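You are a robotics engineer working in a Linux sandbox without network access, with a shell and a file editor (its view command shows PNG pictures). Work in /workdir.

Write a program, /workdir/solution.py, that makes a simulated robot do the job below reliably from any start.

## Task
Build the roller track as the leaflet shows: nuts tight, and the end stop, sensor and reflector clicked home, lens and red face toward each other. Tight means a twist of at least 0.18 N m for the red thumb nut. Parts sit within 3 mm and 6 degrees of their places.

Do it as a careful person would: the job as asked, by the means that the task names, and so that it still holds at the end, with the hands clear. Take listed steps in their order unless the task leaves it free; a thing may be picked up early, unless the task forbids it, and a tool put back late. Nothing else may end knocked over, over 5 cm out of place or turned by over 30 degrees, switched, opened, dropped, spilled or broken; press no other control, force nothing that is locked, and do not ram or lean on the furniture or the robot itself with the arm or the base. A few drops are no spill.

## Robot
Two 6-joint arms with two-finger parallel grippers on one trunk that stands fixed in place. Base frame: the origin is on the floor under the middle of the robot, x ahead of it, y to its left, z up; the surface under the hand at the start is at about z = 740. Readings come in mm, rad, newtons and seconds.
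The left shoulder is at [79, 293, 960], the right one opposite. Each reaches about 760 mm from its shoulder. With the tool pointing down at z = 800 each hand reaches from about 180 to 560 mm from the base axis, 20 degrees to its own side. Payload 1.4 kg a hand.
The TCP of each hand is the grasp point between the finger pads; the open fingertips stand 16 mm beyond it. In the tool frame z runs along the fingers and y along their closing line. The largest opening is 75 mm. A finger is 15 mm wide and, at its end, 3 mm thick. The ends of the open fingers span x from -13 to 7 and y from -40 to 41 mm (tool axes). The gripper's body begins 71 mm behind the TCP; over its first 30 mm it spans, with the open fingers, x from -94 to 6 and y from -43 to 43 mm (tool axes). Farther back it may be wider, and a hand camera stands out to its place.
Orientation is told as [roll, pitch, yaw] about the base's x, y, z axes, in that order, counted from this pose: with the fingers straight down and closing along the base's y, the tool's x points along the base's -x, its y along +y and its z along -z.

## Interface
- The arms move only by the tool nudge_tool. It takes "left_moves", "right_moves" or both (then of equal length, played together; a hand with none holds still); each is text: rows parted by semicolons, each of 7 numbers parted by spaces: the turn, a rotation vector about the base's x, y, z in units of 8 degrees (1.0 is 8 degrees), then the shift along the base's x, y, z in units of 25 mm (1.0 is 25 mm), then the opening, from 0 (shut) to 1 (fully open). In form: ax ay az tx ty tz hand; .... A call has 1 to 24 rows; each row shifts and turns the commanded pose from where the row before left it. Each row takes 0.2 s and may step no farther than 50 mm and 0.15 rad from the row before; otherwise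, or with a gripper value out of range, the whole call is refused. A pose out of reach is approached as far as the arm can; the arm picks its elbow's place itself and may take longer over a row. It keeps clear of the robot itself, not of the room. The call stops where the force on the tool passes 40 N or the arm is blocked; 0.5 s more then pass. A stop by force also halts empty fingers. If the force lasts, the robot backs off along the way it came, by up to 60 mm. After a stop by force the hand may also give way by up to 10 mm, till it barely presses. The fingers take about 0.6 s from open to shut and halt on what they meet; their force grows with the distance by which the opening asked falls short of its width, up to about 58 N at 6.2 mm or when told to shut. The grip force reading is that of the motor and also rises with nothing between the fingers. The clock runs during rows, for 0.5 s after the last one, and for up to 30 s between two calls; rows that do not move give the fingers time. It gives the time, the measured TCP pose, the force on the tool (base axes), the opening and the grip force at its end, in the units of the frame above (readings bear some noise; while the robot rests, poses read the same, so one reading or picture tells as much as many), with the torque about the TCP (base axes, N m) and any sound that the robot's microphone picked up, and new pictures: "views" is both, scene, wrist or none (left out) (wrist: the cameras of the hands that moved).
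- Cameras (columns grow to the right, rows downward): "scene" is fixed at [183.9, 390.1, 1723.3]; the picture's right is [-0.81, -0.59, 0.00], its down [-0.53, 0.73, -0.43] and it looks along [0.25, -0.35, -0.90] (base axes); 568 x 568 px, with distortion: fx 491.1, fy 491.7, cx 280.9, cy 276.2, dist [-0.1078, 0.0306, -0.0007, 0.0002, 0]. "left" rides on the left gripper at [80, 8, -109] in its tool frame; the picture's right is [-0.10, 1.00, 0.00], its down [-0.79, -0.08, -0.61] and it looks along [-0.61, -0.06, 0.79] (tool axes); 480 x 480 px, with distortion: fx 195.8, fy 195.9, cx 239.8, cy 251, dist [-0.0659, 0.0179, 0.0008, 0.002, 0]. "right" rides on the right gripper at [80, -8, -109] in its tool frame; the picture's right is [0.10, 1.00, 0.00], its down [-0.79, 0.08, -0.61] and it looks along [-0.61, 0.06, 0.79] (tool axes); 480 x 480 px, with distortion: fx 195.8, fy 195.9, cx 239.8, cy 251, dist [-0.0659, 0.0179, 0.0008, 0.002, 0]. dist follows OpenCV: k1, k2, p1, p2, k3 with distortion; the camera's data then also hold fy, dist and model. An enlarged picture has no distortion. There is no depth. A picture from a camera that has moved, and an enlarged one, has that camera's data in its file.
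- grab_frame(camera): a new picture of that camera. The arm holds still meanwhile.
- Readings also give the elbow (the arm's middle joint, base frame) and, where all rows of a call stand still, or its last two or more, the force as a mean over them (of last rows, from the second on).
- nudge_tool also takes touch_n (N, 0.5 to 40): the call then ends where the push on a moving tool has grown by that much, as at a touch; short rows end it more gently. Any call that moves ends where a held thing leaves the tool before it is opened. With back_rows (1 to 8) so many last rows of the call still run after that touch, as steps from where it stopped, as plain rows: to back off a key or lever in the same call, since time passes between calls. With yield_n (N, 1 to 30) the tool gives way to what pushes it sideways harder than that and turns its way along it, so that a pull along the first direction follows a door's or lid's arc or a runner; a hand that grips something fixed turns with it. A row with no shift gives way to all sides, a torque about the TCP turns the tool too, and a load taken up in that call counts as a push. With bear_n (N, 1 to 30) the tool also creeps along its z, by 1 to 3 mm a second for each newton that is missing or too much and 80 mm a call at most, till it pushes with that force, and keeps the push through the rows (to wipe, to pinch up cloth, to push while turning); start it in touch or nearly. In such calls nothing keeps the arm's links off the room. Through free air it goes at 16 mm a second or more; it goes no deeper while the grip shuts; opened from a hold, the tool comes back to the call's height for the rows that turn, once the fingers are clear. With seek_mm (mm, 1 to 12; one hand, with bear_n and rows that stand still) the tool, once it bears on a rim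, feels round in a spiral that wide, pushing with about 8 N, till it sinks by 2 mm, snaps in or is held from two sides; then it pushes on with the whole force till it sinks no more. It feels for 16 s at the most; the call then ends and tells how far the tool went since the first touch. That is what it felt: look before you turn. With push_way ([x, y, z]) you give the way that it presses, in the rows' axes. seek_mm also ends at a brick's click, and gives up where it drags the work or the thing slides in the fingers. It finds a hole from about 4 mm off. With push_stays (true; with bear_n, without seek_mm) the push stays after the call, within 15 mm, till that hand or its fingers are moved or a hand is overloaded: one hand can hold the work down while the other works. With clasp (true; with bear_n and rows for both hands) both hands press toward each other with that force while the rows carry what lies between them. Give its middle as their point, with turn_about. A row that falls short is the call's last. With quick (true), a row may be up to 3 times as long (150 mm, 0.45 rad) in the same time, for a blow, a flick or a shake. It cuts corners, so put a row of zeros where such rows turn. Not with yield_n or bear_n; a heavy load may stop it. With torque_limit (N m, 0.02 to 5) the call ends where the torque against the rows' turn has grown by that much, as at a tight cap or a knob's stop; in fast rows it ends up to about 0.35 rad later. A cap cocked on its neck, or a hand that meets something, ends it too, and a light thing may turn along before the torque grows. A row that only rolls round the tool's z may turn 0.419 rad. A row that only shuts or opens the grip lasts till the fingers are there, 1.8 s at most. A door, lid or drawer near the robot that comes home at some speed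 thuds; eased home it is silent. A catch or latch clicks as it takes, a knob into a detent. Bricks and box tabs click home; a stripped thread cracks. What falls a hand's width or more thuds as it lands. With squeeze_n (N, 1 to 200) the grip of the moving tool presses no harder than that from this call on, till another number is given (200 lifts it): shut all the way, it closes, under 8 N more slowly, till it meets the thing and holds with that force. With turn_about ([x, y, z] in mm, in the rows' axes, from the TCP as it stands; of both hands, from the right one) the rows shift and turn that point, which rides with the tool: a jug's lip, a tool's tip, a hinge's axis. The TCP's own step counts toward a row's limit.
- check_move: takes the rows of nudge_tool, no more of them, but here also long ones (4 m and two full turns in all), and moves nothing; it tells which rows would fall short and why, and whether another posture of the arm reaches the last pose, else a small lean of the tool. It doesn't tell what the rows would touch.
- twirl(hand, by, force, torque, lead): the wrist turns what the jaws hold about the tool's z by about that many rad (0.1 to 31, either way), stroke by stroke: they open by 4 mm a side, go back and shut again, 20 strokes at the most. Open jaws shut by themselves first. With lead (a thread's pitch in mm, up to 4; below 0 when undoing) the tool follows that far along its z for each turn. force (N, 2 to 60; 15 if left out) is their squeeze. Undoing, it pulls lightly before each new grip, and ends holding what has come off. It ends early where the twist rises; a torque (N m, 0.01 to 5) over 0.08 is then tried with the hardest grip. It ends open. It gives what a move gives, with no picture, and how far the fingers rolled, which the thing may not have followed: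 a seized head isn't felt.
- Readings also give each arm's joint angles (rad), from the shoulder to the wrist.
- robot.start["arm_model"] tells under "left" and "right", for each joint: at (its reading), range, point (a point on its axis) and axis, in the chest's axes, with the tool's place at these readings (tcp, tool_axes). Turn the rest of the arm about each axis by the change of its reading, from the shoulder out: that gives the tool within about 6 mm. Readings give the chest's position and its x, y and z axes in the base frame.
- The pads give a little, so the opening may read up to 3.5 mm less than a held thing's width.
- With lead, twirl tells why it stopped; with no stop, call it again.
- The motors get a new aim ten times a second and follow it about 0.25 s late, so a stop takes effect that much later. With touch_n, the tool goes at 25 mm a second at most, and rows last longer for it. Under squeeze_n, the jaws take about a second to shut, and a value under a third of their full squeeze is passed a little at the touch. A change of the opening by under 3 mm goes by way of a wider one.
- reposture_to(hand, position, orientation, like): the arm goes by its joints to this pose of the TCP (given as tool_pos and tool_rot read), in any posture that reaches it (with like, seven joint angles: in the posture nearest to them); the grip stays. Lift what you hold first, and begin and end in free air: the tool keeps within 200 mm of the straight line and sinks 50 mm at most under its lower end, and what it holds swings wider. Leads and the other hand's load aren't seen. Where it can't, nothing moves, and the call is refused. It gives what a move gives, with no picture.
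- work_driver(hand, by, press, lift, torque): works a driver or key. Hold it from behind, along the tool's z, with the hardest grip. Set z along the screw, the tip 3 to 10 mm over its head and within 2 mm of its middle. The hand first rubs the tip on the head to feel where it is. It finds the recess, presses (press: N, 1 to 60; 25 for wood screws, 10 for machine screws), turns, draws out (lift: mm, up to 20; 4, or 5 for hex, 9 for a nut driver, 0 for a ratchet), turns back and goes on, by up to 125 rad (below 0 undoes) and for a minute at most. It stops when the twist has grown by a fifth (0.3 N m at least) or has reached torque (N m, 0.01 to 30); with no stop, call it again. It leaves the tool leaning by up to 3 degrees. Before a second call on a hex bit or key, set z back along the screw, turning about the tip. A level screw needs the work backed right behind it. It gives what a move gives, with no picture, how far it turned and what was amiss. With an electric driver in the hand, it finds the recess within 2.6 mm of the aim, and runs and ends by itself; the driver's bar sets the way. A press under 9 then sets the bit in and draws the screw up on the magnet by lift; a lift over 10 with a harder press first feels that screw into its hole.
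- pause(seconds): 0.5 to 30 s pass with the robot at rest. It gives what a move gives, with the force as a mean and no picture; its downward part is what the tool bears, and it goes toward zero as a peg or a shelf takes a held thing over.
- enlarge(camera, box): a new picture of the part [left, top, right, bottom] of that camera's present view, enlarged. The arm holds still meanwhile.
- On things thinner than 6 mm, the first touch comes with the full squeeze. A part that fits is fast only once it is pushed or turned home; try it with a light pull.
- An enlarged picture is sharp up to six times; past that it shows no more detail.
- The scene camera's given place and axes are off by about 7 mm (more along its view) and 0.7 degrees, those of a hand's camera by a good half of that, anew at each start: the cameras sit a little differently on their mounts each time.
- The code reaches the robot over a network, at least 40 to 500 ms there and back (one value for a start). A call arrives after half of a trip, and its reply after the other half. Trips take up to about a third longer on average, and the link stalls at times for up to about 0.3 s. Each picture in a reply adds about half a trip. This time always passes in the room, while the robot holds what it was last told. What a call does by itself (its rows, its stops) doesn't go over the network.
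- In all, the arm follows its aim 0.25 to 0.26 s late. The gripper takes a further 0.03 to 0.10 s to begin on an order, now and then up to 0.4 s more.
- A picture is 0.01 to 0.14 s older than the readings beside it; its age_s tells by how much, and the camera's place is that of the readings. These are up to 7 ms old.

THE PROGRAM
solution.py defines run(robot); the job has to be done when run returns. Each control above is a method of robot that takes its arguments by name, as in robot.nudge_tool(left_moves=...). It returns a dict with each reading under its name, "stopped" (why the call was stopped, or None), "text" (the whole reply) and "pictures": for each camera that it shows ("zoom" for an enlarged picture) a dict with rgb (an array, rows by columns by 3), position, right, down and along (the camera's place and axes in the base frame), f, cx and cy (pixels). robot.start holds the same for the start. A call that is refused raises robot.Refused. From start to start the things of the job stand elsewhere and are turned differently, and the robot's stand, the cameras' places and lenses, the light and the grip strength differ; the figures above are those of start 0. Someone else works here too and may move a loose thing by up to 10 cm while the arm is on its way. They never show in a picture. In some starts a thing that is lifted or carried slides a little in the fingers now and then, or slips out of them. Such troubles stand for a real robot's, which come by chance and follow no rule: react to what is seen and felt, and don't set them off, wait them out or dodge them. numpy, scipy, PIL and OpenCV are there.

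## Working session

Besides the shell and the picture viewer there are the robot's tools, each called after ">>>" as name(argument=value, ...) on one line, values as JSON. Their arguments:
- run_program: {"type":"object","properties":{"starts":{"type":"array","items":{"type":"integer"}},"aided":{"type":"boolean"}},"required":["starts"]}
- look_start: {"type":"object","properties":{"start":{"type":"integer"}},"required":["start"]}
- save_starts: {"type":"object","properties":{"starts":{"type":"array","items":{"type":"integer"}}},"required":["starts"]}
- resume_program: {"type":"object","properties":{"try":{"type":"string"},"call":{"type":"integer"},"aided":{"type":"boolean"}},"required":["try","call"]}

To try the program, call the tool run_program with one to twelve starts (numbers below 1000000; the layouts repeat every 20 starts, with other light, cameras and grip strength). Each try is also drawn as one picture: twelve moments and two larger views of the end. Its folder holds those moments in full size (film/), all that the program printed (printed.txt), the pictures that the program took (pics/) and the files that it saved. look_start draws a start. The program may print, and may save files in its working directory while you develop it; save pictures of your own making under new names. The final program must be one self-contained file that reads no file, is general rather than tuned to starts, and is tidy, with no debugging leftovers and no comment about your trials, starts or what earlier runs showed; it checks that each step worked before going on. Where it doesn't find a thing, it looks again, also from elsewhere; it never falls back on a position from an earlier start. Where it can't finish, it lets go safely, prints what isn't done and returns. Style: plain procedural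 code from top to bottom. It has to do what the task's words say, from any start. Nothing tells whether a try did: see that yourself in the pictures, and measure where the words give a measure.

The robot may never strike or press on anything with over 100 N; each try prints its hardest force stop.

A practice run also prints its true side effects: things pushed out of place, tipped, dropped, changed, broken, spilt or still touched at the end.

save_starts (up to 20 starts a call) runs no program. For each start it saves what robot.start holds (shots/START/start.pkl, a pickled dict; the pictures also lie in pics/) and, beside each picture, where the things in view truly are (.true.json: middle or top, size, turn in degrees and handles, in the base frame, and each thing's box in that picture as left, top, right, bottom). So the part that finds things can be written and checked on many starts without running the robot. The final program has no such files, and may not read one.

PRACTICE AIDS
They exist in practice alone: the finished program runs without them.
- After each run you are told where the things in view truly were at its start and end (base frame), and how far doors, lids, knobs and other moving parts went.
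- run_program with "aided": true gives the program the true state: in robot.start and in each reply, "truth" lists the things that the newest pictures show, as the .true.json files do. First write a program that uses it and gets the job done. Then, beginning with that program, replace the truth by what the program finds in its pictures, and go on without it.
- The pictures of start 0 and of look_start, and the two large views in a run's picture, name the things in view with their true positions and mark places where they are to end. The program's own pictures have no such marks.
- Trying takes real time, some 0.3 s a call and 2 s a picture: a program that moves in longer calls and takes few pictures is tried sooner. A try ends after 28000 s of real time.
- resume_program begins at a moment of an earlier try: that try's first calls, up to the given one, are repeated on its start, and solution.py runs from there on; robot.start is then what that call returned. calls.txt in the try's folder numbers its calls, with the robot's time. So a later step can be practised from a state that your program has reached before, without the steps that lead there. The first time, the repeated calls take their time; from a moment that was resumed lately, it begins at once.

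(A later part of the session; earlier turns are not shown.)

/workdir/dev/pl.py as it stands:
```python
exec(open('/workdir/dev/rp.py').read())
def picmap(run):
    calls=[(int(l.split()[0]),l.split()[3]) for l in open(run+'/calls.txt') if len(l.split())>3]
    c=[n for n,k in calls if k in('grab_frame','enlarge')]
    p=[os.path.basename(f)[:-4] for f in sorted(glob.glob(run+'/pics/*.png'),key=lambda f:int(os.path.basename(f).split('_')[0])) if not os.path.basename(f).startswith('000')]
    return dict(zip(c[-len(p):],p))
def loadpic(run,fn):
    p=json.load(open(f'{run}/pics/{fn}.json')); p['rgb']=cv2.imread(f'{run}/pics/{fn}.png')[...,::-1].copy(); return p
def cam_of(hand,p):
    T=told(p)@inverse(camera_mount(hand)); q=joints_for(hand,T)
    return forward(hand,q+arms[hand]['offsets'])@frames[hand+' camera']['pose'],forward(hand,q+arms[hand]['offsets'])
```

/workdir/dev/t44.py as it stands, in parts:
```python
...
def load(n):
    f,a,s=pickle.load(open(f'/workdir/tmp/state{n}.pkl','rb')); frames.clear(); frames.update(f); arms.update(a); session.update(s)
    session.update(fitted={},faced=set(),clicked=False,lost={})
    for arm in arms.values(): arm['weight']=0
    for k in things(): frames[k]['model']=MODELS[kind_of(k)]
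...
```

```bash
cd /workdir && cat src/g_survey.py
```

```text
# ---------------------------------------------------------------- finding things

MAP_X, MAP_Y, MAP_CELL = np.arange(240, 1000, 2.5), np.arange(-760, 760, 2.5), 2.5
SURVEY = ((372, 270, 1075, 0, 20, 0), (400, 190, 980, -40, 5, -25), (450, 170, 920, -5, 30, -50), (350, 180, 930, -25, 30, 25),
          (480, 290, 960, -25, 0, -70), (460, 380, 980, -10, 25, 30), (380, 440, 990, 5, 15, -15))


# For each kind: the colours and the height of its top, that top's size, and the turns to try.
KINDS = {'plate': ((GREY,), 12, (339, 215), (0, 180)),
         'holder': ((WOOD,), 6, (190, 70), (0, 180)),
         'cradle': ((WOOD, ORANGE, GREY), 20, (256, 124), (0, 180)),
         'rail': ((BLUE,), 22, (280, 18), (0,)),
         'strip': ((YELLOW,), 8, (280, 17), (0,)),
         'nut': ((RED,), 10, (24, 24), (0,)),
         'steel': ((GREY,), 9, (104, 16), (0,)),
         'orange': ((ORANGE,), 9, (104, 18), (0,)),
         'stop': ((BLACK,), 50, (50, 10), (0,)),
         'reflector': ((BLACK, RED), 66, (23, 12), (0, 180)),
         'sensor': ((YELLOW,), 66, (22, 22), (0, 30, 60))}
ROLLERS, POSTS = ('steel', 'orange'), ('stop', 'sensor', 'reflector')
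MODELS = {'plate': plate_model(), 'holder': holder_model(), 'cradle': cradle_model(), 'rail': rail_model(),
          'strip': strip_model(), 'nut': nut_model(), 'sensor': sensor_model(), 'stop': stop_model(),
          'reflector': reflector_model(), 'steel': roller_model(GREY), 'orange': roller_model(ORANGE)}
STANDS = ('plate', 'holder', 'cradle')
LOOSE = ('rail 1', 'rail 2', 'strip 1', 'strip 2', 'sensor', 'nut 1', 'nut 2', 'nut 3', 'nut 4')


def kind_of(name):
    return name.split()[0]


def riders(name):
    return [thing for thing in things() if frames[thing]['parent'] == name]


def hit_mask(view, bodies):
    """A coarse mask of the pixels that show these bodies."""
    grid = np.stack(np.meshgrid(*(np.arange(2, size, 5) for size in view['size'])), -1)
    hits = cast_rays(rays(view, grid).reshape(-1, 3), bodies)[3].reshape(grid.shape[:2]) >= 0
    return cv2.resize(hits.astype(np.uint8), tuple(view['size'].tolist()))


def unhidden(view):
    """A mask of the pixels that no arm hides."""
    if 'unhidden' not in view:
        view['unhidden'] = 1 - cv2.dilate(hit_mask(view, view['bodies']), np.ones((11, 11)))
    return view['unhidden']


def covered(view, pieces):
    """A mask of the pixels within the outlines of pieces, each of which is a frame and points of it."""
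    mask = np.zeros(view['light'].shape, np.uint8)
    for name, points in pieces:
        pixels = pixels_of(view, name, points)
        if len(pixels):
            outline = cv2.convexHull(np.round(pixels).astype(np.int32))
            cv2.fillConvexPoly(mask, outline, 1)
            cv2.polylines(mask, [outline], True, 1, 5)
    return mask


def evidence(view, colours):
    """A map of how much a view shows these colours, and a mask of where no arm or known thing accounts for them."""
    maps, pieces = {colour: view['maps'][colour] for colour in colours}, []
    for thing in things():
        model, stand = frames[thing]['model'], frames[thing]['parent']
        if thing == 'plate':
            pieces += [(thing, solid['corners']) for solid in model['solids'][1:]]
        elif model['colours'] & set(colours) and (stand not in ('cradle', 'holder') or frames[stand]['model']):
            pieces.append((thing, model['points'][::3]))
    if GREY in colours and 'plate' in things():    # on the plate, steel shows by its shading alone
        points = MODELS['plate']['points']
        plate = covered(view, [('plate', points[points[:, 2] == PLATE_TOP])])
        shading = ramp(cv2.morphologyEx(view['light'], cv2.MORPH_GRADIENT, np.ones((5, 5))), 0.06, 0.15)
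        table = hit_mask(view, [(frames['table']['model'], relative('table', view['frame']))])
        bars = covered(view, [(bar, frames[bar]['model']['points'][::3]) for bar in things('rail') + things('strip')])
        bare = table & 1 - plate
        wood = covered(view, [('cradle', MODELS['cradle']['points'][::3])] * ('cradle' in things()))
        paper = cv2.morphologyEx(bare & 1 - wood & (view['maps'][GREEN] < 0.5), cv2.MORPH_OPEN, np.ones((25, 25)))
        maps[GREY] = maps[GREY] * (cv2.erode(bare & 1 - paper, np.ones((7, 7))) + shading * cv2.erode(plate & 1 - bars, np.ones((15, 15))))
    return np.max(list(maps.values()), axis=0).astype(np.float32), (unhidden(view) * (1 - covered(view, pieces))).astype(np.float32)


def top_view(views, colours, height):
    """A map of how much the views agree to see these colours at a height above the table."""
    cells = np.stack([*np.meshgrid(MAP_X[::4], MAP_Y[::4], indexing='ij'), np.zeros((len(MAP_X) // 4, len(MAP_Y) // 4))], -1)
    cells += (1.5 * MAP_CELL, 1.5 * MAP_CELL, where('table')[2, 3] + height)
    total, weights = 0, 0
    for view in views:
        camera = where(view['frame'])
        seen = apply(inverse(camera), cells)
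        pixels = project(view, seen)
        usable = inside(view, pixels, 2) & (seen[..., 2] > 0.4 * np.linalg.norm(seen, axis=2))
        sharpness = ((camera[2, 3] - cells[..., 2]) / (seen ** 2).sum(2) * 300) ** 2
        weight = cv2.erode(usable.astype(np.uint8), np.ones((3, 3))) * np.minimum(sharpness, 0.6)
        weight, pixels = (cv2.resize(a.astype(np.float32), None, fx=4, fy=4) for a in (weight, pixels))
        shown, open_to_view = evidence(view, colours)
        weight = weight * lookup(open_to_view, pixels)
        total = total + weight * lookup(shown, pixels)
        weights = weights + weight
    return total / (weights + 0.02)


def map_cells(T, length, width):
    """The cells of the map within a rectangle round the pose T."""
    x, y = MAP_X[:, None] - T[0, 3], MAP_Y[None] - T[1, 3]
    return (np.abs(x * T[0, 0] + y * T[1, 0]) < length / 2) & (np.abs(x * T[0, 1] + y * T[1, 1]) < width / 2)


def best_rectangle(image, length, width, rim):
    """The score and pose of the rectangle that is fullest inside and emptiest round its rim."""
    best = 0.0, np.eye(4)
    half = int(np.hypot(length / 2 + rim, width / 2 + rim) / MAP_CELL) + 1
    x, y = MAP_CELL * np.mgrid[-half:half + 1, -half:half + 1]
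    for yaw in np.arange(0, 180, 3 if length > 5 * width else 6 if length > width else 180):
        c, s = rot_z(yaw)[:2, 0]
        outside = np.maximum(np.abs(x * c + y * s) - length / 2, np.abs(y * c - x * s) - width / 2)
        core, ring = ramp(outside, 1.5, -1.5), (outside > 2) & (outside < rim)
        score = cv2.filter2D(image, -1, (core / core.sum() - ring / ring.sum()).astype(np.float32), borderType=cv2.BORDER_CONSTANT)
        i, j = np.unravel_index(score.argmax(), score.shape)
        if score[i, j] > best[0]:
            best = score[i, j], shift(MAP_X[i], MAP_Y[j]) @ rot_z(yaw)
    return best


def best_views(views, name, count, points=None):
    """Those views that show a thing, or these points of a frame, largest."""
    points, sizes = (frames[name]['model']['points'] if points is None else points)[::5], []
    for view in views:
        pixels = pixels_of(view, name, points)
        pixels = pixels[inside(view, pixels)]
        shown = lookup(unhidden(view), pixels[None]).sum() / len(points) if len(pixels) else 0
        eye = where(view['frame'])[:3, 3] - apply(where(name), points).mean(0)
        sizes.append(shown * eye[2] / (eye @ eye))
    return [views[k] for k in np.argsort(sizes)[::-1][:count] if sizes[k] > max(sizes) / count]


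def agreement(views, names, marks=0.0):
    """How much of the things' outlines their best views confirm; holes and marks count by the weight marks."""
    fits = [try_fit(view, name) for name in names for view in best_views(views, name, 3)]
    found = np.array([mark for fit in fits for mark in fit['marks']])
    share = sum(fit['share'] * fit['count'] for fit in fits) / (5 + sum(fit['count'] for fit in fits))
    return share + marks * (found - 0.5).sum() / (len(found) + 5)


def lay(name, pose):
    """Enters a thing as lying on the table, roughly at this pose."""
    put(name, 'table', pose, LYING, MODELS[kind_of(name)])
    if name == 'plate':
        doubt(name, (15, 15, 0, 0, 0, 0.06))
        if not on_the_table(apply(where(name), (0, -107.5, 0)), 38):
            frames[name]['model'] = plate_model(HAND)
    if name == 'sensor':
        doubt(name, (0, 0, 3, 0, 0, 0.2))
    if name == 'holder' and 'stop' not in frames:
        put('stop', name, shift(65, 0, 6) @ rot_z(90), (0.5, 0.5, 0.3, 0.02, 0.02, 0.02), MODELS['stop'])
        put('reflector', name, shift(-70, 0, 6) @ rot_z(-90), (0.5, 0.5, 0.3, 0.02, 0.02, 0.04), MODELS['reflector'])


def find(name, views, near=None):
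    """Looks for a thing on the table, anywhere or near a place, and measures it in the views."""
    colours, height, (length, width), turns = KINDS[kind_of(name)]
    if name in frames:
        frames[name]['model'] = None
    image = top_view(views, colours, height)
    if near is not None:
        image *= map_cells(near, length + 260, length + 260)
    note('map', name, image)
    for _ in range(3):
        score, pose = best_rectangle(image, length, width, 8 + width / 6)
        if score < 0.15:
            break
        pose, scores = shift(0, 0, height * (kind_of(name) in ROLLERS)) @ pose, []
        for turn in turns:
            lay(name, pose @ rot_z(turn))
            scores.append(agreement(views, [name] + riders(name)))
        note('candidate', name, score, pose, scores)
        if max(scores) > 0.5:
            lay(name, pose @ rot_z(turns[np.argmax(scores)]))
            for thing in [name] + riders(name):
                for view in best_views(views, thing, 14 if thing == 'plate' else 6):
                    measure(view, thing, view['frame'])
            return True
        frames[name]['model'] = None
        image *= ~map_cells(pose, length, width + 10)
    return False


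def on_the_table(points, margin):
    """Which of these points are over the table, and so far from its edges."""
    planes = frames['table']['model']['solids'][0]['planes']
    sides = planes[np.abs(planes[:, 2]) < 0.5]
    return (apply(inverse(where('table')), points) @ sides[:, :3].T + sides[:, 3]).max(-1) < -margin


def float_of(points):
    """How high the lowest of these points (or of each set of them) in the table's frame is above table or plate."""
    on_plate = np.all(np.abs(apply(relative('table', 'plate'), points)[..., :2]) < (165, 103), axis=-1)
    return (points[..., 2] - PLATE_TOP * on_plate).min(-1)


def poses_within(views, name, seed):
    """Poses of a thing round a seed, lying any way, that keep it within its colours in all these views; the best first."""
    model, (_, height, (length, _), _) = MODELS[kind_of(name)], KINDS[kind_of(name)]
    middle = height * UP * (kind_of(name) not in ROLLERS)
    points = model['points'][::len(model['points']) // 40] - middle
    points = np.vstack([points, points[::2] / 2])
    radii = np.sqrt(np.mean(points ** 2, axis=0) @ (1 - np.eye(3)))
    cameras, outsides = [relative('table', view['frame']) for view in views], []
    for view in views:
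        shown, open_to_view = evidence(view, model['colours'] - {MARK})
        mask = (shown * open_to_view > 0.5).astype(np.uint8)
        outside = cv2.distanceTransform(1 - mask, cv2.DIST_L2, 3) - cv2.distanceTransform(mask, cv2.DIST_L2, 3)
        outsides.append(np.sqrt(np.maximum(np.where(open_to_view, outside, np.minimum(outside, 2)), -2) + 4))

    def misfit(turns, places):
        placed = np.einsum('nij,pj->npi', turns, points) + places[:, None]
        outside = [lookup(image, project(view, apply(T, placed))).mean(1) for view, image, T in zip(views, outsides, cameras)]
        lowest = float_of(placed)
        return np.mean(outside, axis=0) + 0.05 * np.maximum(-lowest, 0) + 0.003 * lowest - 0.6 * np.abs(turns[:, 2]).max(1) ** 2

    random, count = np.random.default_rng(0), 80 if length > 100 else 200
    rolled = [(seed @ rot_x(roll))[:3, :3] for roll in np.linspace(0, 360, count)]
    turns = np.array(rolled) if length > 100 else Rotation.from_quat(random.normal(size=(count, 4))).as_matrix()
    places, misfits = np.tile(seed[:3, 3], (count, 1)), np.full(count, np.inf)
    for step in np.geomspace(6, 0.4, 400):
        twists = random.normal(0, np.minimum(step / radii, 0.15), (count, 3))
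        tried = turns @ Rotation.from_rotvec(twists).as_matrix(), random.normal(places, step)
        scores = misfit(*tried)
        better = scores < misfits
        turns[better], places[better], misfits[better] = tried[0][better], tried[1][better], scores[better]
    poses = np.tile(np.eye(4), (count, 1, 1))
    poses[:, :3, :3], poses[:, :3, 3] = turns, places - turns @ middle
    return [most_upright(name, pose) for pose in poses[np.argsort(misfits)]]


def most_upright(name, pose):
    """Of the poses in which a thing looks the same, the one that is nearest to upright."""
    if kind_of(name) in ROLLERS:
        return pose @ spin(0, np.arctan2(-pose[2, 1], pose[2, 2]))
    if kind_of(name) == 'nut':
        return pose @ spin(2, np.arctan2(pose[2, 1], pose[2, 0]) - np.pi / 2)
    if kind_of(name) in ('strip', 'stop') and pose[2, 2] < 0:
        return pose @ shift(0, 0, MODELS[kind_of(name)]['solids'][0]['corners'][:, 2].max()) @ rot_x(180)
    return pose


def supposing(name, pose, views):
    """How likely a thing lies near this pose, and the pose that the views give it then; the belief stays as it was."""
    model = MODELS[kind_of(name)]
    for _ in range(2):
        kept = [(entry, dict(entry)) for entry in (*frames.values(), *arms.values(), session)]
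        session['cov'] = session['cov'].copy()
        put(name, 'table', pose, TUMBLED, model)
        for view in views:
            fit = try_fit(view, name)
            absorb(relative_slopes(name, view['frame']), fit['information'], fit['pull'])
        score, pose = agreement(views, [name], 0.25), frames[name]['pose']
        for entry, before in kept:
            entry.update(before)
    lowest = float_of(apply(pose, model['points']))
    score -= 0.2 * (name in POSTS and pose[2, 2] < -0.7)
    return score - 0.2 * ramp(lowest, -1.5, -6) - 0.08 * ramp(lowest, 1.5, 5) + 0.06 * ramp(pose[2, 2], 0.9, 1), pose


def place_found(name, pose):
    """Enters a part as lying flat on the table, or else as resting on whatever is nearest of table, plate and stands."""
    pose, model = most_upright(name, pose), MODELS[kind_of(name)]
    level = 9 * (kind_of(name) in ROLLERS)
    if pose[2, 2] > 0.98 and abs(pose[2, 3] - level) < 3 and apply(pose, model['points'])[:, 2].max() < model['points'][:, 2].max() + level + 4:
        lay(name, shift(*pose[:2, 3], level) @ rot_z(yaw_of(pose)))
        return
    put(name, 'table', pose, TUMBLED, model)
    for stand in ('plate', 'cradle') if kind_of(name) == 'steel' else ():
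        if np.all(np.abs(relative(name, stand)[:2, 3]) < np.array(KINDS[stand][2]) / 2):
            tie(name, stand)


def free_notches(name, stand):
    """The poses of a roller in those notches of the cradle, or of the rails on the plate, that hold no other one."""
    xs, height = (CRADLE_NOTCHES, CRADLE_HEIGHT) if stand == 'cradle' else (NOTCHES, ROLLER_HEIGHT)
    taken = np.array([where(thing)[:3, 3] for thing in things() if kind_of(thing) in ROLLERS and thing != name])
    poses = [where(stand) @ shift(x, 0, height) @ rot_z(90) for x in xs]
    return [pose for pose in poses if np.linalg.norm(taken - pose[:3, 3], axis=1).min() > 15]


def find_tumbled(name, views, near=None):
    """Looks for a part that may lie any way up and on top of other things, and measures it in the views."""
    colours, _, (length, width), _ = KINDS[kind_of(name)]
    frames[name]['model'], guesses = None, [(0.5, None, None)]
    cells = np.stack(np.meshgrid(MAP_X, MAP_Y, [TABLE], indexing='ij'), -1)[:, :, 0]
    area = on_the_table(cells, 0) * (1.0 if near is None else ramp(np.linalg.norm(cells - near[:3, 3], axis=2), length + 300, length / 2 + 60))
    images = {height: top_view(views, colours, height) for height in (8, 20, 32, 46, 62, 80)}
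    for pose in free_notches(name, 'cradle') + free_notches(name, 'plate') if kind_of(name) in ROLLERS else ():
        best = best_views(views, 'table', 4, apply(inverse(where('table')) @ pose, MODELS[kind_of(name)]['points']))
        guesses.append((*supposing(name, inverse(where('table')) @ pose, best), best))
        note('notch', name, pose[:3, 3], guesses[-1][0], len(best))
    for _ in range(3):
        seeds = [(*best_rectangle(image * area, length, width, 8 + width / 6), height) for height, image in images.items()]
        fullness, seed, height = max(seeds, key=lambda seed: seed[0])
        if fullness < 0.15 or max(guess[0] for guess in guesses) > 0.8:
            break
        area = area * ~map_cells(seed, length + 20, width + 20)
        best, tried = best_views(views, 'table', 4, apply(seed, MODELS[kind_of(name)]['points'])), []
        for pose in poses_within(best, name, shift(0, 0, height) @ seed) if len(best) > 1 else ():
            if len(tried) < 7 and all(pose[2, :3] @ T[2, :3] < 0.9 for T in tried):
                tried.append(pose)
                guesses.append((*supposing(name, pose, best), best))
                note('guess', name, fullness, height, pose[:3, 3], pose[2, :3], guesses[-1][0], guesses[-1][1][:3, 3], guesses[-1][1][2, :3])
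        if tried and kind_of(name) == 'steel' and tried[0][2, 2] > 0.85:    # among grey things its edges tell little
            guesses.append((0.35 + 0.35 * fullness, tried[0], best))
    _, pose, best = max(guesses, key=lambda guess: guess[0])
    if pose is not None:
        place_found(name, pose)
        for view in best:
            measure(view, name, view['frame'], ())
    return pose is not None


def find_rollers(views):
    """Tells the rollers in the cradle by their colour."""
    orange = top_view(views, (ORANGE,), 22)
    poses = [shift(x, 0, CRADLE_HEIGHT) @ rot_z(90) for x in CRADLE_NOTCHES]
    order = np.argsort([-orange[map_cells(where('cradle') @ pose, 80, 10)].mean() for pose in poses])
    names = ['orange 1', 'orange 2'] + [f'steel {k}' for k in range(1, 6)]
    for name, notch in zip(names, order):
        put(name, 'cradle', poses[notch], (0.6, 2, 0.2, 0.003, 0.001, 0.01), MODELS[kind_of(name)])
    for name in names:
        for view in best_views(views, name, 2):
            measure(view, name, view['frame'])


def find_table(views):
    green = cv2.morphologyEx((top_view(views, (GREEN,), 0) > 0.6).astype(np.uint8), cv2.MORPH_OPEN, np.ones((7, 7)))
    outline = max(cv2.findContours(green, cv2.RETR_EXTERNAL, cv2.CHAIN_APPROX_SIMPLE)[0], key=cv2.contourArea)
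    frames['table']['model'] = table_model(cv2.boxPoints(cv2.minAreaRect(outline))[:, ::-1] * MAP_CELL + (MAP_X[0], MAP_Y[0]))


def survey(hands=HANDS, aside=0):
    """Views of the whole table."""
    views = []
    for x, y, z, heading, pitch, roll in SURVEY:
        follow({hand: route(hand, tool_pose((x - aside, (y + aside) * SIDE[hand], z), heading * SIDE[hand], pitch + aside / 3,
                                            roll * SIDE[hand])) for hand in hands})
        views += [snap(hand) for hand in hands]
    return views


def overview(target):
    """Views of a place from several sides."""
    hand, poses = viewpoints(target, 3)
    views = []
    for pose in poses:
        travel(hand, pose)
        views.append(snap(hand))
        for stand in [stand for stand in STANDS if stand in things()]:
            measure(views[-1], stand)
    return views


def find_again(name):
    """Looks for a thing at its last place, round there or where it fell, and over the whole table.  Tells whether it has moved."""
    near, seek = session['lost'].setdefault(name, where(name)), find if name in STANDS else find_tumbled
    views = overview(np.r_[near[:2, 3], TABLE + 15])
    moved = name not in things() or sum(bool(measure(view, name, view['frame'], ())) for view in views) < 2
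    if moved:
        session['faced'].discard(name)
        if not (seek(name, views, near) or seek(name, survey()) and seek(name, overview(where(name)[:3, 3]), where(name))):
            raise Trouble(f'the {name} is lost')
    del session['lost'][name]
    note('FOUND', name, moved, where(name)[:3, 3], where(name)[2, :3])
    return moved


def find_everything():
    for aside in (0, 30):
        views = survey(HANDS, aside)
        for view in views[:4]:
            measure_fingers(view)
        if 'plate' in things() or find('plate', views):
            find_table(views)
            for name in ('holder', 'cradle') + LOOSE:
                if name not in things() and find(name, views) and name == 'cradle':
                    find_rollers(views)
        missing = [name for name in STANDS + LOOSE if name not in things()]
        if not missing:
            return
    raise Trouble('not found: ' + ', '.join(missing))
```

View /workdir/tmp/m.png

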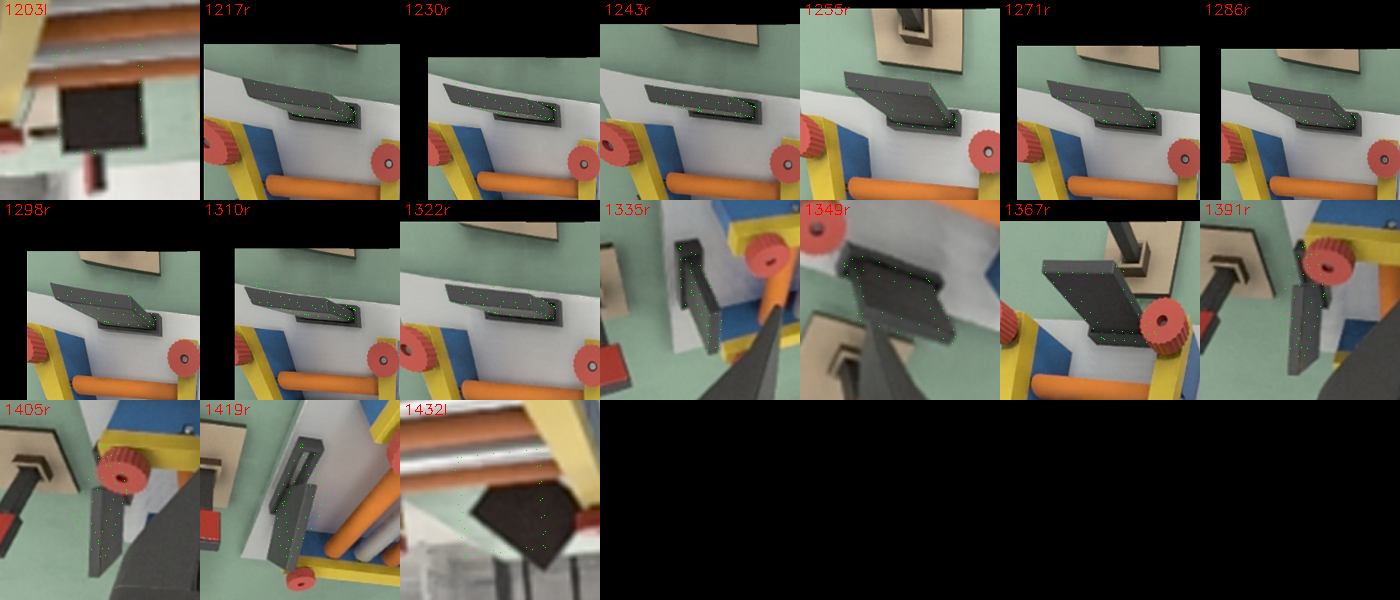

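```bash
cd /workdir && cat lg.sh; cat dev/t98.py; cat dev/t100.py; cat src/z_dev.py; ./lg.sh 036_start111 1150 1480 | cut -c1-220 | head -90
```

```text
#!/bin/bash
# lg.sh RUN [from] [to]
awk -v a=${2:-0} -v b=${3:-99999} '!($1+0>0) || ($1>=a && $1<=b)' /workdir/runs/$1*/log.txt | grep -v -e 'stops so far' -e '  arrive' -e '  fit' -e candidate -e ' held .* \[' -e '^  *[~^]' | sed "s/np.float64//g; s/, 'final.*}/}/; s/'//g" | cut -c1-${W:-200}
# how near the hands came to a thing along the commanded paths:  t98.py RUN CK THING a b
import sys
exec(open('/workdir/dev/ph.py').read())
RUN,CK,NAME,A,B=sys.argv[1:6]
fd=load_ck(RUN,int(CK)); T0=where(NAME); pts=apply(T0,frames[NAME]['model']['points'][::3]); print(T0[:3,3],yaw_of(T0))
for c in range(int(A),int(B)):
    if c not in fd.rec: continue
    k,kw,r=fd.rec[c]
    if k!='nudge_tool': continue
    before={h:where(h) for h in HANDS}; take_readings(r)
    for h in HANDS:
        if h+'_moves' not in kw: continue
        T=before[h]; best=(1e3,)
        for i,row in enumerate(kw[h+'_moves'].split(';')):
            row=np.array(row.split(),float); T=nudged(T,np.r_[25*row[3:6],np.radians(8*row[:3])])
            local=apply(inverse(T),pts); d=clearance(gripper_model(round(arms[h]['width'])),local)
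            if d<best[0]: best=(d,i,T[:3,3].round(),local.mean(0).round())
        if best[0]<float(os.environ.get('D',25)): print(c,h,'%.0f'%best[0],*best[1:],'w %.0f'%arms[h]['width'],'F',arms[h]['force'])
# crops of a thing from all pictures in a range:  t100.py RUN CK THING a b [every]
import sys
exec(open('/workdir/dev/ph.py').read())
RUN,CK,NAME,A,B=sys.argv[1:6]; EVERY=int(sys.argv[6]) if len(sys.argv)>6 else 1
fd=load_ck(RUN,int(CK)); ims=[]; last=-99
for c,k,kw,r in fd.events(int(CK)+1,int(B)):
    if k!='grab_frame' or c<int(A) or c<last+EVERY: continue
    h=kw['camera']; p=loadpic(fd.run,fd.map[c]); v=view_from(h,p)
    px=pixels_of(v,NAME,frames[NAME]['model']['points'][::5])
    if len(px)<5 or inside(v,px).mean()<float(os.environ.get("IN",.7)) or lookup(unhidden(v),px[None]).mean()<float(os.environ.get("UN",.6)): continue
    m=(px.min(0)+px.max(0))/2; half=max(np.ptp(px,axis=0).max()*.9,25); k=100/half
    im=cv2.warpAffine((255*(p['rgb'][...,::-1]/255.)**0.7).astype(np.uint8),np.array([[k,0,100-k*m[0]],[0,k,100-k*m[1]]]),(200,200),flags=cv2.INTER_CUBIC)
    for x,y in np.round((px[::2]-m)*k+100).astype(int):
        if 0<=x<200 and 0<=y<200: im[y,x]=(0,255,0)
    cv2.putText(im,f'{c}{h[0]}',(3,14),0,.5,(0,0,255),1); ims.append(im); last=c
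print(len(ims)); ims=ims[:42]; ims+=[ims[0]*0]*(-len(ims)%7)
cv2.imwrite('tmp/m.png',np.vstack([np.hstack(ims[i:i+7]) for i in range(0,len(ims),7)]))
import pickle, time, traceback, os
np.set_printoptions(precision=2, suppress=True, linewidth=200)
DEV = {'calls': 0, 'log': [], 'time': 0, 'pics': 0, 'last': None, 'out': None, 'rec': [], 'moved': 0, 'fits': [], 'usual': set()}
def say(*a):
    line = f"{DEV['calls']:4d} {DEV['time']:6.1f} " + ' '.join(str(x) for x in a)
    if DEV['out']: DEV['out'].write(line + '\n'); DEV['out'].flush()
def dev_overlay(view, name, fit):
    if DEV['last'] is None or DEV['last'][0] is not view:
        dev_flush()
        DEV['last'] = [view, cv2.resize(view['rgb'].astype(np.uint8)[..., ::-1], (720, 720), interpolation=cv2.INTER_CUBIC), DEV['pics']]
        DEV['pics'] += 1
    im, k = DEV['last'][1], 720 / view['size'][0]
    if name in frames and frames[name]['model']:
        pts = edge_samples(view, frames[name]['model'], fit['pose'], surroundings(view, name), 6)[0]
        for x, y in np.round((project(view, apply(fit['pose'], pts)) + .5) * k - .5).astype(int):
            if 0 <= x < 720 and 0 <= y < 720: im[y:y + 2, x:x + 2] = (0, 255, 0) if fit['share'] >= 0.6 and fit['support'] >= 0.3 else (255, 0, 255)
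    return DEV['last'][2]
def dev_flush():
    if DEV['last'] is not None:
        os.makedirs('ov', exist_ok=True); cv2.imwrite(f"ov/{DEV['last'][2]:04d}.jpg", DEV['last'][1], [cv2.IMWRITE_JPEG_QUALITY, 85])
def note(kind, *a):
    if not DEV['out'] or kind == 'map': return
    if kind == 'TROUBLE': DEV['troubles'] = DEV.get('troubles', 0) + 1
    if kind == 'fit':
        view, name, fit = a
        if 'fitted' in session:
            say('  fit', name, 'ov%d' % dev_overlay(view, name, fit), 'share %.2f sup %.2f n %d surprise %.1f slack %d' % (fit['share'], fit['support'], fit['count'], fit['surprise'], fit['slack']))
    elif kind == 'arrive':
        hand, before, goal, pushes = a; arm = arms[hand]
        DEV['log'].append((DEV['calls'], hand, before, goal, true_joints(hand), arm['aim'].copy(), arm['read'].copy(), arm['way'].copy(), bool(pushes)))
        say('  arrive', hand[0], 'push' if pushes else 'free', 'move', np.round(gap(forward(hand, goal), forward(hand, before))[:3]), 'off', gap(where(hand), forward(hand, goal))[:3], 'dq', np.round(1000 * (true_joints(hand) - goal)).astype(int), 'F', arm['force'])
    elif kind == 'held': say(kind, a[0], a[1][:3, 3], np.round(Rotation.from_matrix(a[1][:3, :3]).as_euler('xyz', degrees=True), 1))
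    elif kind == 'candidate': say(kind, a[0], '%.2f' % a[1], a[2][:2, 3], np.array(a[3]))
    else: say(kind, *[np.round(x, 2).tolist() if isinstance(x, np.ndarray) else x for x in a])
def checkpoint(label):
    if DEV['out']:
        say('CHECKPOINT', label, 'resume at', DEV['moved']); os.makedirs('ck', exist_ok=True)
        slim = {k: {**f, 'model': (f['model'] if k == 'table' else bool(f['model']))} for k, f in frames.items()}
        pickle.dump((slim, arms, {k: v for k, v in session.items() if k != 'robot'}, DEV['moved']), open(f"ck/{DEV['moved']}.pkl", 'wb'))
def dev_load(robot):
    import glob
    q = np.r_[read_joints(robot.start, 'left'), read_joints(robot.start, 'right')]
    def far(path):
        a = pickle.load(open(path, 'rb'))[1]
        return np.abs(np.r_[a['left']['read'], a['right']['read']] - q).max()
    path = min(sorted(glob.glob('/workdir/runs/*/ck/*.pkl'), reverse=True), key=lambda p: round(far(p), 5))
    f, a, s, calls = pickle.load(open(path, 'rb'))
    frames.clear(); frames.update({k: {**v, 'model': v['model'] if k == 'table' else MODELS[kind_of(k)] if v['model'] else None} for k, v in f.items()})
    arms.update(a); session.update({'turned': {}, 'lenses': {}, 'lost': {}, **s}); DEV['calls'] = DEV['moved'] = calls; DEV['path'] = path
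    say('LOADED', path, far(path))
class Counted:
    def __init__(s, robot): s.robot, s.start, s.Refused = robot, robot.start, robot.Refused
    def __getattr__(s, k):
        def f(**kw):
            if DEV['time'] > DEV.get('limit', 4300): raise RuntimeError('TOO LONG')
            r = getattr(s.robot, k)(**kw); DEV['calls'] += 1; DEV['time'] = r.get('time_s', DEV['time'])
            if 'time_s' in r and 'left_tool_pos' in r: DEV['moved'] = DEV['calls']
            DEV['rec'].append((DEV['calls'], k, kw, {a: b for a, b in r.items() if a != 'pictures'}))
            extra = [l for l in r['text'].split('\n') if l.strip() and not l.startswith(('left_', 'right_', 'chest', 'time_s')) and 'joints allow a turn' not in l]
            if k not in ('grab_frame', 'enlarge') and (k != 'nudge_tool' or set(kw) - {'left_moves', 'right_moves', 'quick', 'squeeze_n'} or not set(extra) <= DEV['usual']):
                say('CALL', k, {a: b if 'moves' not in a else b.count(';') + 1 for a, b in kw.items()}, '->', r['stopped'], '|', ' / '.join(extra)[:600], [x for x in r if not x.startswith(('left_', 'right_', 'chest')) and 'joints allow' not in x and x not in ('time_s', 'text', 'stopped', 'pictures')])
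            return r
        return f
_fit_model = fit_model
def fit_model(view, model, guess, spread, others):
    fit = _fit_model(view, model, guess, spread, others)
    if DEV['out'] and DEV['calls'] > 21:
        key = lambda m: next((k for k, v in MODELS.items() if v is m), m)
        DEV['fits'].append((DEV['calls'], view['hand'], session['casts'][view['hand']], key(model), guess, spread.astype(np.float32), [(key(m), T.astype(np.float32)) for m, T in others], {k: v for k, v in fit.items() if k != 'information'}))
    return fit
def dev_run(robot, main, resume=None):
    DEV['out'] = open('log.txt', 'w'); t = time.time()
    robot = Counted(robot)
    try:
        if resume:
            dev_load(robot); session['robot'] = robot
        main(robot)
    except Exception:
        say(traceback.format_exc()); print(traceback.format_exc()[-150:])
    dev_flush(); pickle.dump(DEV['log'], open('arrive.pkl', 'wb')); pickle.dump(DEV['rec'], open('rec.pkl', 'wb')); pickle.dump(DEV['fits'], open('fits.pkl', 'wb')); say('END'); print('real %.0f s sim %.0f cpu %.0f' % (time.time() - t, DEV['time'], time.process_time()), 'troubles', DEV.get('troubles', 0))
1152 2426.3 home stop 6 [[0.1, 1.13, 0.05], [0.09, 1.13, 0.11]] [2.8, 1.0, 5.6] True
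1156 2433.9 FITTED stop True [[-0.75, 1.29, -1.23], [-0.71, 1.29, -1.17]]
1156 2433.9 CHECKPOINT stop fitted resume at 1155
1156 2433.9 take right sensor {pitch: 10, width: 22.8, opening: 36.8, loose: 36.8} [529.36, -201.17, 737.07] 0.04
1162 2452.5 miss sensor [-0.92, -0.28, 1.06, -0.0, -0.0, 0.0]
1163 2454.0 width sensor 21.9
1169 2466.5 lookout left [392.48, 117.53, 895.2] [0.0, 291.37, 154.93]
1171 2472.9 CHECKPOINT sensor held resume at 1170
1174 2475.8 line sensor 16.5 [[-15.15, -0.13, -0.31]]
1179 2482.8 line sensor 16.5 [[-4.26, 1.08, -0.69]]
1184 2489.4 line sensor 16.5 [[20.1, -1.17, -1.08]]
1188 2495.2 line sensor 16.5 [[-0.07, 0.58, -0.36]]
1191 2500.1 pressed sensor [[-16.29, -0.5, 0.14]] 0
1194 2509.3 TROUBLE the arm did not get there: out of reach, approached as far as the arm can: row 1 
1201 2521.6 lookout left [353.02, 170.35, 911.18] [0.0, 352.33, 142.35]
1203 2528.7 CHECKPOINT sensor held resume at 1202
1206 2531.5 line sensor 16.5 [[-1.43, 0.73, 0.68]]
1209 2535.2 line sensor 16.5 [[-0.26, -0.27, 0.34]]
1212 2539.8 pressed sensor [[10.75, -3.23, 5.31]] 0
1218 2548.8 line sensor 16.5 [[1.88, 0.09, 0.53]]
1223 2555.0 line sensor 16.5 [[0.88, -1.48, 0.7]]
1228 2561.3 line sensor 16.5 [[-0.32, 0.88, 0.31]]
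1231 2566.0 pressed sensor [[-0.25, -0.74, 9.86]] 0
1232 2571.7 rubbed sensor [[0.95, 1.68, 10.01]] 4
1235 2573.5 pressed sensor [[-1.12, 1.66, 10.14]] 4
1237 2582.5 rubbed sensor [[0.6, 2.36, 10.82]] 6
1240 2584.2 pressed sensor [[-9.93, 1.25, 8.29]] 6
1244 2589.8 line sensor 16.5 [[-6.86, 0.69, -0.36]]
1248 2596.0 line sensor 16.5 [[-4.1, 1.01, 0.77]]
1253 2602.1 line sensor 16.5 [[0.6, -0.78, 0.55]]
1256 2606.6 pressed sensor [[10.25, 1.13, 21.11]] 0
1257 2612.7 rubbed sensor [[7.0, 2.04, 14.38]] 4
1260 2615.0 pressed sensor [[7.27, 2.38, 13.91]] 4
1262 2624.2 rubbed sensor [[7.71, 3.78, 14.75]] 6
1265 2626.6 pressed sensor [[6.98, 3.1, 15.04]] 6
1272 2635.9 line sensor 16.5 [[5.16, 0.4, 1.23]]
1277 2642.0 line sensor 16.5 [[5.07, 0.03, 0.96]]
1282 2648.0 line sensor 16.5 [[5.08, -0.38, 1.16]]
1287 2654.1 line sensor 16.5 [[5.1, -0.53, 1.22]]
1290 2658.5 pressed sensor [[5.94, -1.31, 15.41]] 0
1291 2664.4 rubbed sensor [[6.89, -0.26, 15.78]] 4
1294 2666.7 pressed sensor [[5.88, -1.05, 15.35]] 4
1296 2675.9 rubbed sensor [[6.72, 1.04, 16.06]] 6
1299 2678.2 pressed sensor [[-1.29, -0.87, 0.92]] 6
1302 2682.2 home sensor 6 [[2.73, -0.64, 0.41]] [2.6, 2.9, 8.1] False
1305 2685.6 home sensor 10 [[1.8, -0.4, 0.42]] [-0.5, -1.3, 10.0] False
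1308 2689.3 home sensor 15 [[1.16, -0.38, 0.4]] [2.0, 1.6, 14.5] False
1314 2696.8 home sensor 20 [[-0.88, -1.44, 0.6]] [0.4, 1.7, 18.8] False
1322 2708.2 FITTED sensor False [[0.0, 0.0, -0.0]]
1325 2712.0 FITTED sensor False [[0.0, -0.0, 0.0]]
1335 2741.6 guess sensor 0.9346696733680449 32 [355.06, -77.53, 35.93] [-0.99, -0.07, -0.15] 0.7895233906253333 [351.78, -79.73, 42.49] [-0.96, 0.02, -0.29]
1335 2741.6 guess sensor 0.9346696733680449 32 [354.81, -76.39, 35.41] [-0.06, 0.98, -0.18] 0.9026524914089347 [351.9, -79.66, 42.6] [-0.0, 0.96, -0.27]
1335 2741.6 guess sensor 0.9346696733680449 32 [354.38, -77.62, 37.05] [0.98, 0.07, -0.18] 0.845073332483506 [351.8, -80.32, 42.2] [0.97, -0.07, -0.21]
1335 2741.6 guess sensor 0.9346696733680449 32 [353.71, -76.84, 40.28] [-0.05, -0.97, -0.24] 0.9812432040594419 [351.9, -79.88, 42.76] [-0.01, -0.96, -0.26]
1335 2741.6 guess sensor 0.9346696733680449 32 [344.82, -26.21, 89.42] [0.1, -0.07, -0.99] -0.08150643702533408 [341.49, -24.61, 86.02] [0.16, -0.18, -0.97]
1335 2741.6 guess sensor 0.9346696733680449 32 [360.05, 35.62, 17.36] [0.04, -0.98, 0.2] 0.46502866502866497 [354.15, 44.21, 7.24] [-0.09, -0.96, 0.28]
1335 2741.6 guess sensor 0.9346696733680449 32 [335.75, -11.39, 1.56] [0.34, 0.26, 0.9] 0.09795375679806057 [336.47, -7.56, -3.37] [0.15, 0.05, 0.99]
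1335 2741.6 FOUND sensor True [351.94, -79.77, 781.43] [-0.01, -0.96, -0.26]
1335 2741.6 TROUBLE the sensor has not stayed in its place 
1335 2741.6 take right sensor {pitch: 72, width: 22.8, opening: 44.3, loose: 36.8} [351.94, -79.77, 781.43] 1.28
1343 2766.2 miss sensor [-0.75, 1.0, -1.53, -0.02, -0.01, 0.0]
1344 2768.3 width sensor 27.8
1354 2794.8 guess sensor 0.8556735637769588 32 [349.72, -79.49, 37.63] [-0.99, 0.04, -0.16] 0.6975339097790489 [346.85, -81.75, 43.24] [-0.96, 0.17, -0.2]
1354 2794.8 guess sensor 0.8556735637769588 32 [349.81, -35.51, 87.83] [0.22, -0.09, -0.97] -0.18238548201580546 [349.13, -38.59, 85.7] [0.06, -0.02, -1.0]
1354 2794.8 guess sensor 0.8556735637769588 32 [349.32, -79.85, 37.56] [0.02, 0.98, -0.18] 0.8518464687090028 [347.35, -81.14, 43.35] [0.03, 0.97, -0.26]
1354 2794.8 guess sensor 0.8556735637769588 32 [351.66, 42.39, 21.75] [1.0, -0.04, 0.02] 0.23589214837878558 [352.77, 46.57, 18.61] [0.99, -0.12, 0.04]
1354 2794.8 guess sensor 0.8556735637769588 32 [343.11, -35.66, 89.44] [-0.24, -0.05, -0.97] 0.025654527804284677 [345.81, -35.04, 86.79] [-0.28, -0.02, -0.96]
1354 2794.8 guess sensor 0.8556735637769588 32 [346.3, -79.13, 33.62] [0.02, -0.99, -0.16] 0.8759898637947419 [347.32, -81.31, 42.41] [-0.0, -0.97, -0.26]
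1354 2794.8 guess sensor 0.8556735637769588 32 [350.85, 29.71, 17.39] [0.0, 0.96, 0.28] 0.171027397260274 [352.23, 37.65, 23.04] [0.18, 0.9, 0.4]
1354 2794.8 FOUND sensor True [347.35, -81.13, 782.45] [-0.03, -0.96, -0.27]
1354 2794.8 TROUBLE the fingers missed the sensor 
1354 2794.8 take right sensor {pitch: 72, width: 22.8, opening: 40.55, loose: 36.8} [347.35, -81.13, 782.45] 1.54
1364 2822.4 miss sensor [0.64, 1.1, 1.52, 0.01, 0.01, -0.01]
1365 2823.9 width sensor 22.1
1367 2826.3 park sensor [530.0, -300.0, 738.71] -45.000000000000014 [0.0, 0.0, 1.0]
1372 2839.3 landed sensor [0.87, 0.36, 1.0, 0.01, 0.0, -0.0]
1379 2850.6 facing sensor [1.04, 1.02, 0.06, 0.56, 0.03, 0.61, 0.61, 0.33, 0.22, 0.37, 0.52, 1.03]
1379 2850.6 take right sensor {pitch: 10, width: 20, opening: 34.0, loose: 34} [530.73, -300.13, 738.56] 0.03
1386 2867.8 miss sensor [0.43, -0.87, -0.39, 0.0, 0.01, -0.0]
1387 2869.2 width sensor 19.2
1392 2877.5 lookout left [396.8, 118.14, 892.39] [79.19, 295.54, 123.62]
1394 2884.8 CHECKPOINT sensor held resume at 1393
1400 2891.5 line sensor 16.5 [[0.83, 0.51, -3.01]]
1403 2894.6 line sensor 16.5 [[0.29, 0.71, -0.77]]
1406 2898.8 pressed sensor [[0.47, -0.1, 3.59]] 0
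1409 2902.1 home sensor 6 [[-0.31, 0.34, -0.54]] [1.7, -0.6, 7.0] True
1413 2909.3 FITTED sensor True [[-0.66, 0.05, -0.82]]
1413 2909.3 CHECKPOINT sensor fitted resume at 1412
1417 2920.2 facing reflector [1.1, 1.1, 0.24, 0.34, 0.24, 0.27, 0.19, 0.02, 0.28, -0.03, 0.1, 1.1]
1417 2920.2 take right reflector {pitch: 30, width: 22.8, opening: 36.8, loose: 36.8} [456.98, -207.27, 745.05] 0.03
```

```bash
cd /workdir && cat dev/ph.py | head -60; D=80 python dev/t98.py 036_start111 1202 stop 1360 1373; python - <<'E'
import pickle
rec=pickle.load(open('/workdir/runs/036_start111/rec.pkl','rb'))
for c,k,kw,r in rec:
    if 1364<=c<=1370 and k=='nudge_tool':
        print(c,r['right_tool_pos'],r['right_tool_rot'],r.get('heard'),len(kw.get('right_moves','').split(';')), r['right_joint angles'])
E
```

```text
# replay of a phase of a recorded run, from a checkpoint
exec(open('/workdir/dev/pl.py').read())
class Feeder:
    def __init__(s,run):
        s.run='/workdir/runs/'+run; s.rec={c:(k,kw,r) for c,k,kw,r in pickle.load(open(s.run+'/rec.pkl','rb'))}; s.map=picmap(s.run); s.call=0
        s.off=min(s.rec)-1 if False else 0
    def grab_frame(s,camera): return {'pictures':{camera:loadpic(s.run,s.map[s.call])}}
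    def enlarge(s,camera,box): return {'pictures':{'zoom':loadpic(s.run,s.map[s.call+1])}}
    def events(s,a,b):
        for c in range(a,b+1):
            if c not in s.rec: continue
            k,kw,r=s.rec[c]; s.call=c
            if k=='nudge_tool': take_readings(r)
            yield c,k,kw,r
def load_ck(run,n):
    f,a,s,calls=pickle.load(open(f'/workdir/runs/{run}/ck/{n}.pkl','rb'))
    frames.clear(); frames.update({k:{**v,'model':v['model'] if k=='table' else MODELS[kind_of(k)] if v['model'] else None} for k,v in f.items()})
    arms.update(a); session.update({'turned':{},**s}); session['robot']=Feeder(run); return session['robot']
def eul(T): return np.round(Rotation.from_matrix(T[:3,:3]).as_euler('xyz',degrees=True),2)
def draw(view,items,k=2,path=None):
    im=cv2.resize(view['rgb'].astype(np.uint8)[...,::-1],None,fx=k,fy=k,interpolation=cv2.INTER_CUBIC)
    for model,T,others,col in items:
        pts=edge_samples(view,model,T,others,3)[0]
        for x,y in np.round((project(view,apply(T,pts))+.5)*k-.5).astype(int):
            if 0<=x<im.shape[1] and 0<=y<im.shape[0]: im[y:y+2,x:x+2]=col
    if path: cv2.imwrite(path,im)
    return im
[ 447.03 -138.83  750.55] 0.02148417638809136
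1368 right 12 16 [ 466. -119.  831.] [46.  1. 34.] w 22 F [ 7.1 -0.9 -0.8]
1364 [340.3, -15.3, 769.1] [-0.176, 0.593, 1.606] None 2 [1.031, 1.288, 0.0, 0.873, 1.405, 2.033, -0.529]
1365 [342.0, -13.7, 768.0] [-0.193, 0.585, 1.586] None 2 [1.03, 1.29, 0.0, 0.869, 1.396, 2.037, -0.517]
1366 [341.2, -14.6, 790.3] [-0.19, 0.59, 1.588] None 7 [1.03, 1.244, 0.0, 0.871, 1.445, 2.039, -0.515]
1368 [535.6, -255.5, 912.0] [0.089, -1.105, 0.756] pop 24 [-0.138, 0.403, 0.0, 1.936, -0.028, 0.724, -0.555]
1369 [531.0, -300.5, 839.8] [-0.098, -1.253, 0.92] None 7 [-0.276, 0.611, 0.0, 2.115, -0.538, 0.565, -0.572]
```

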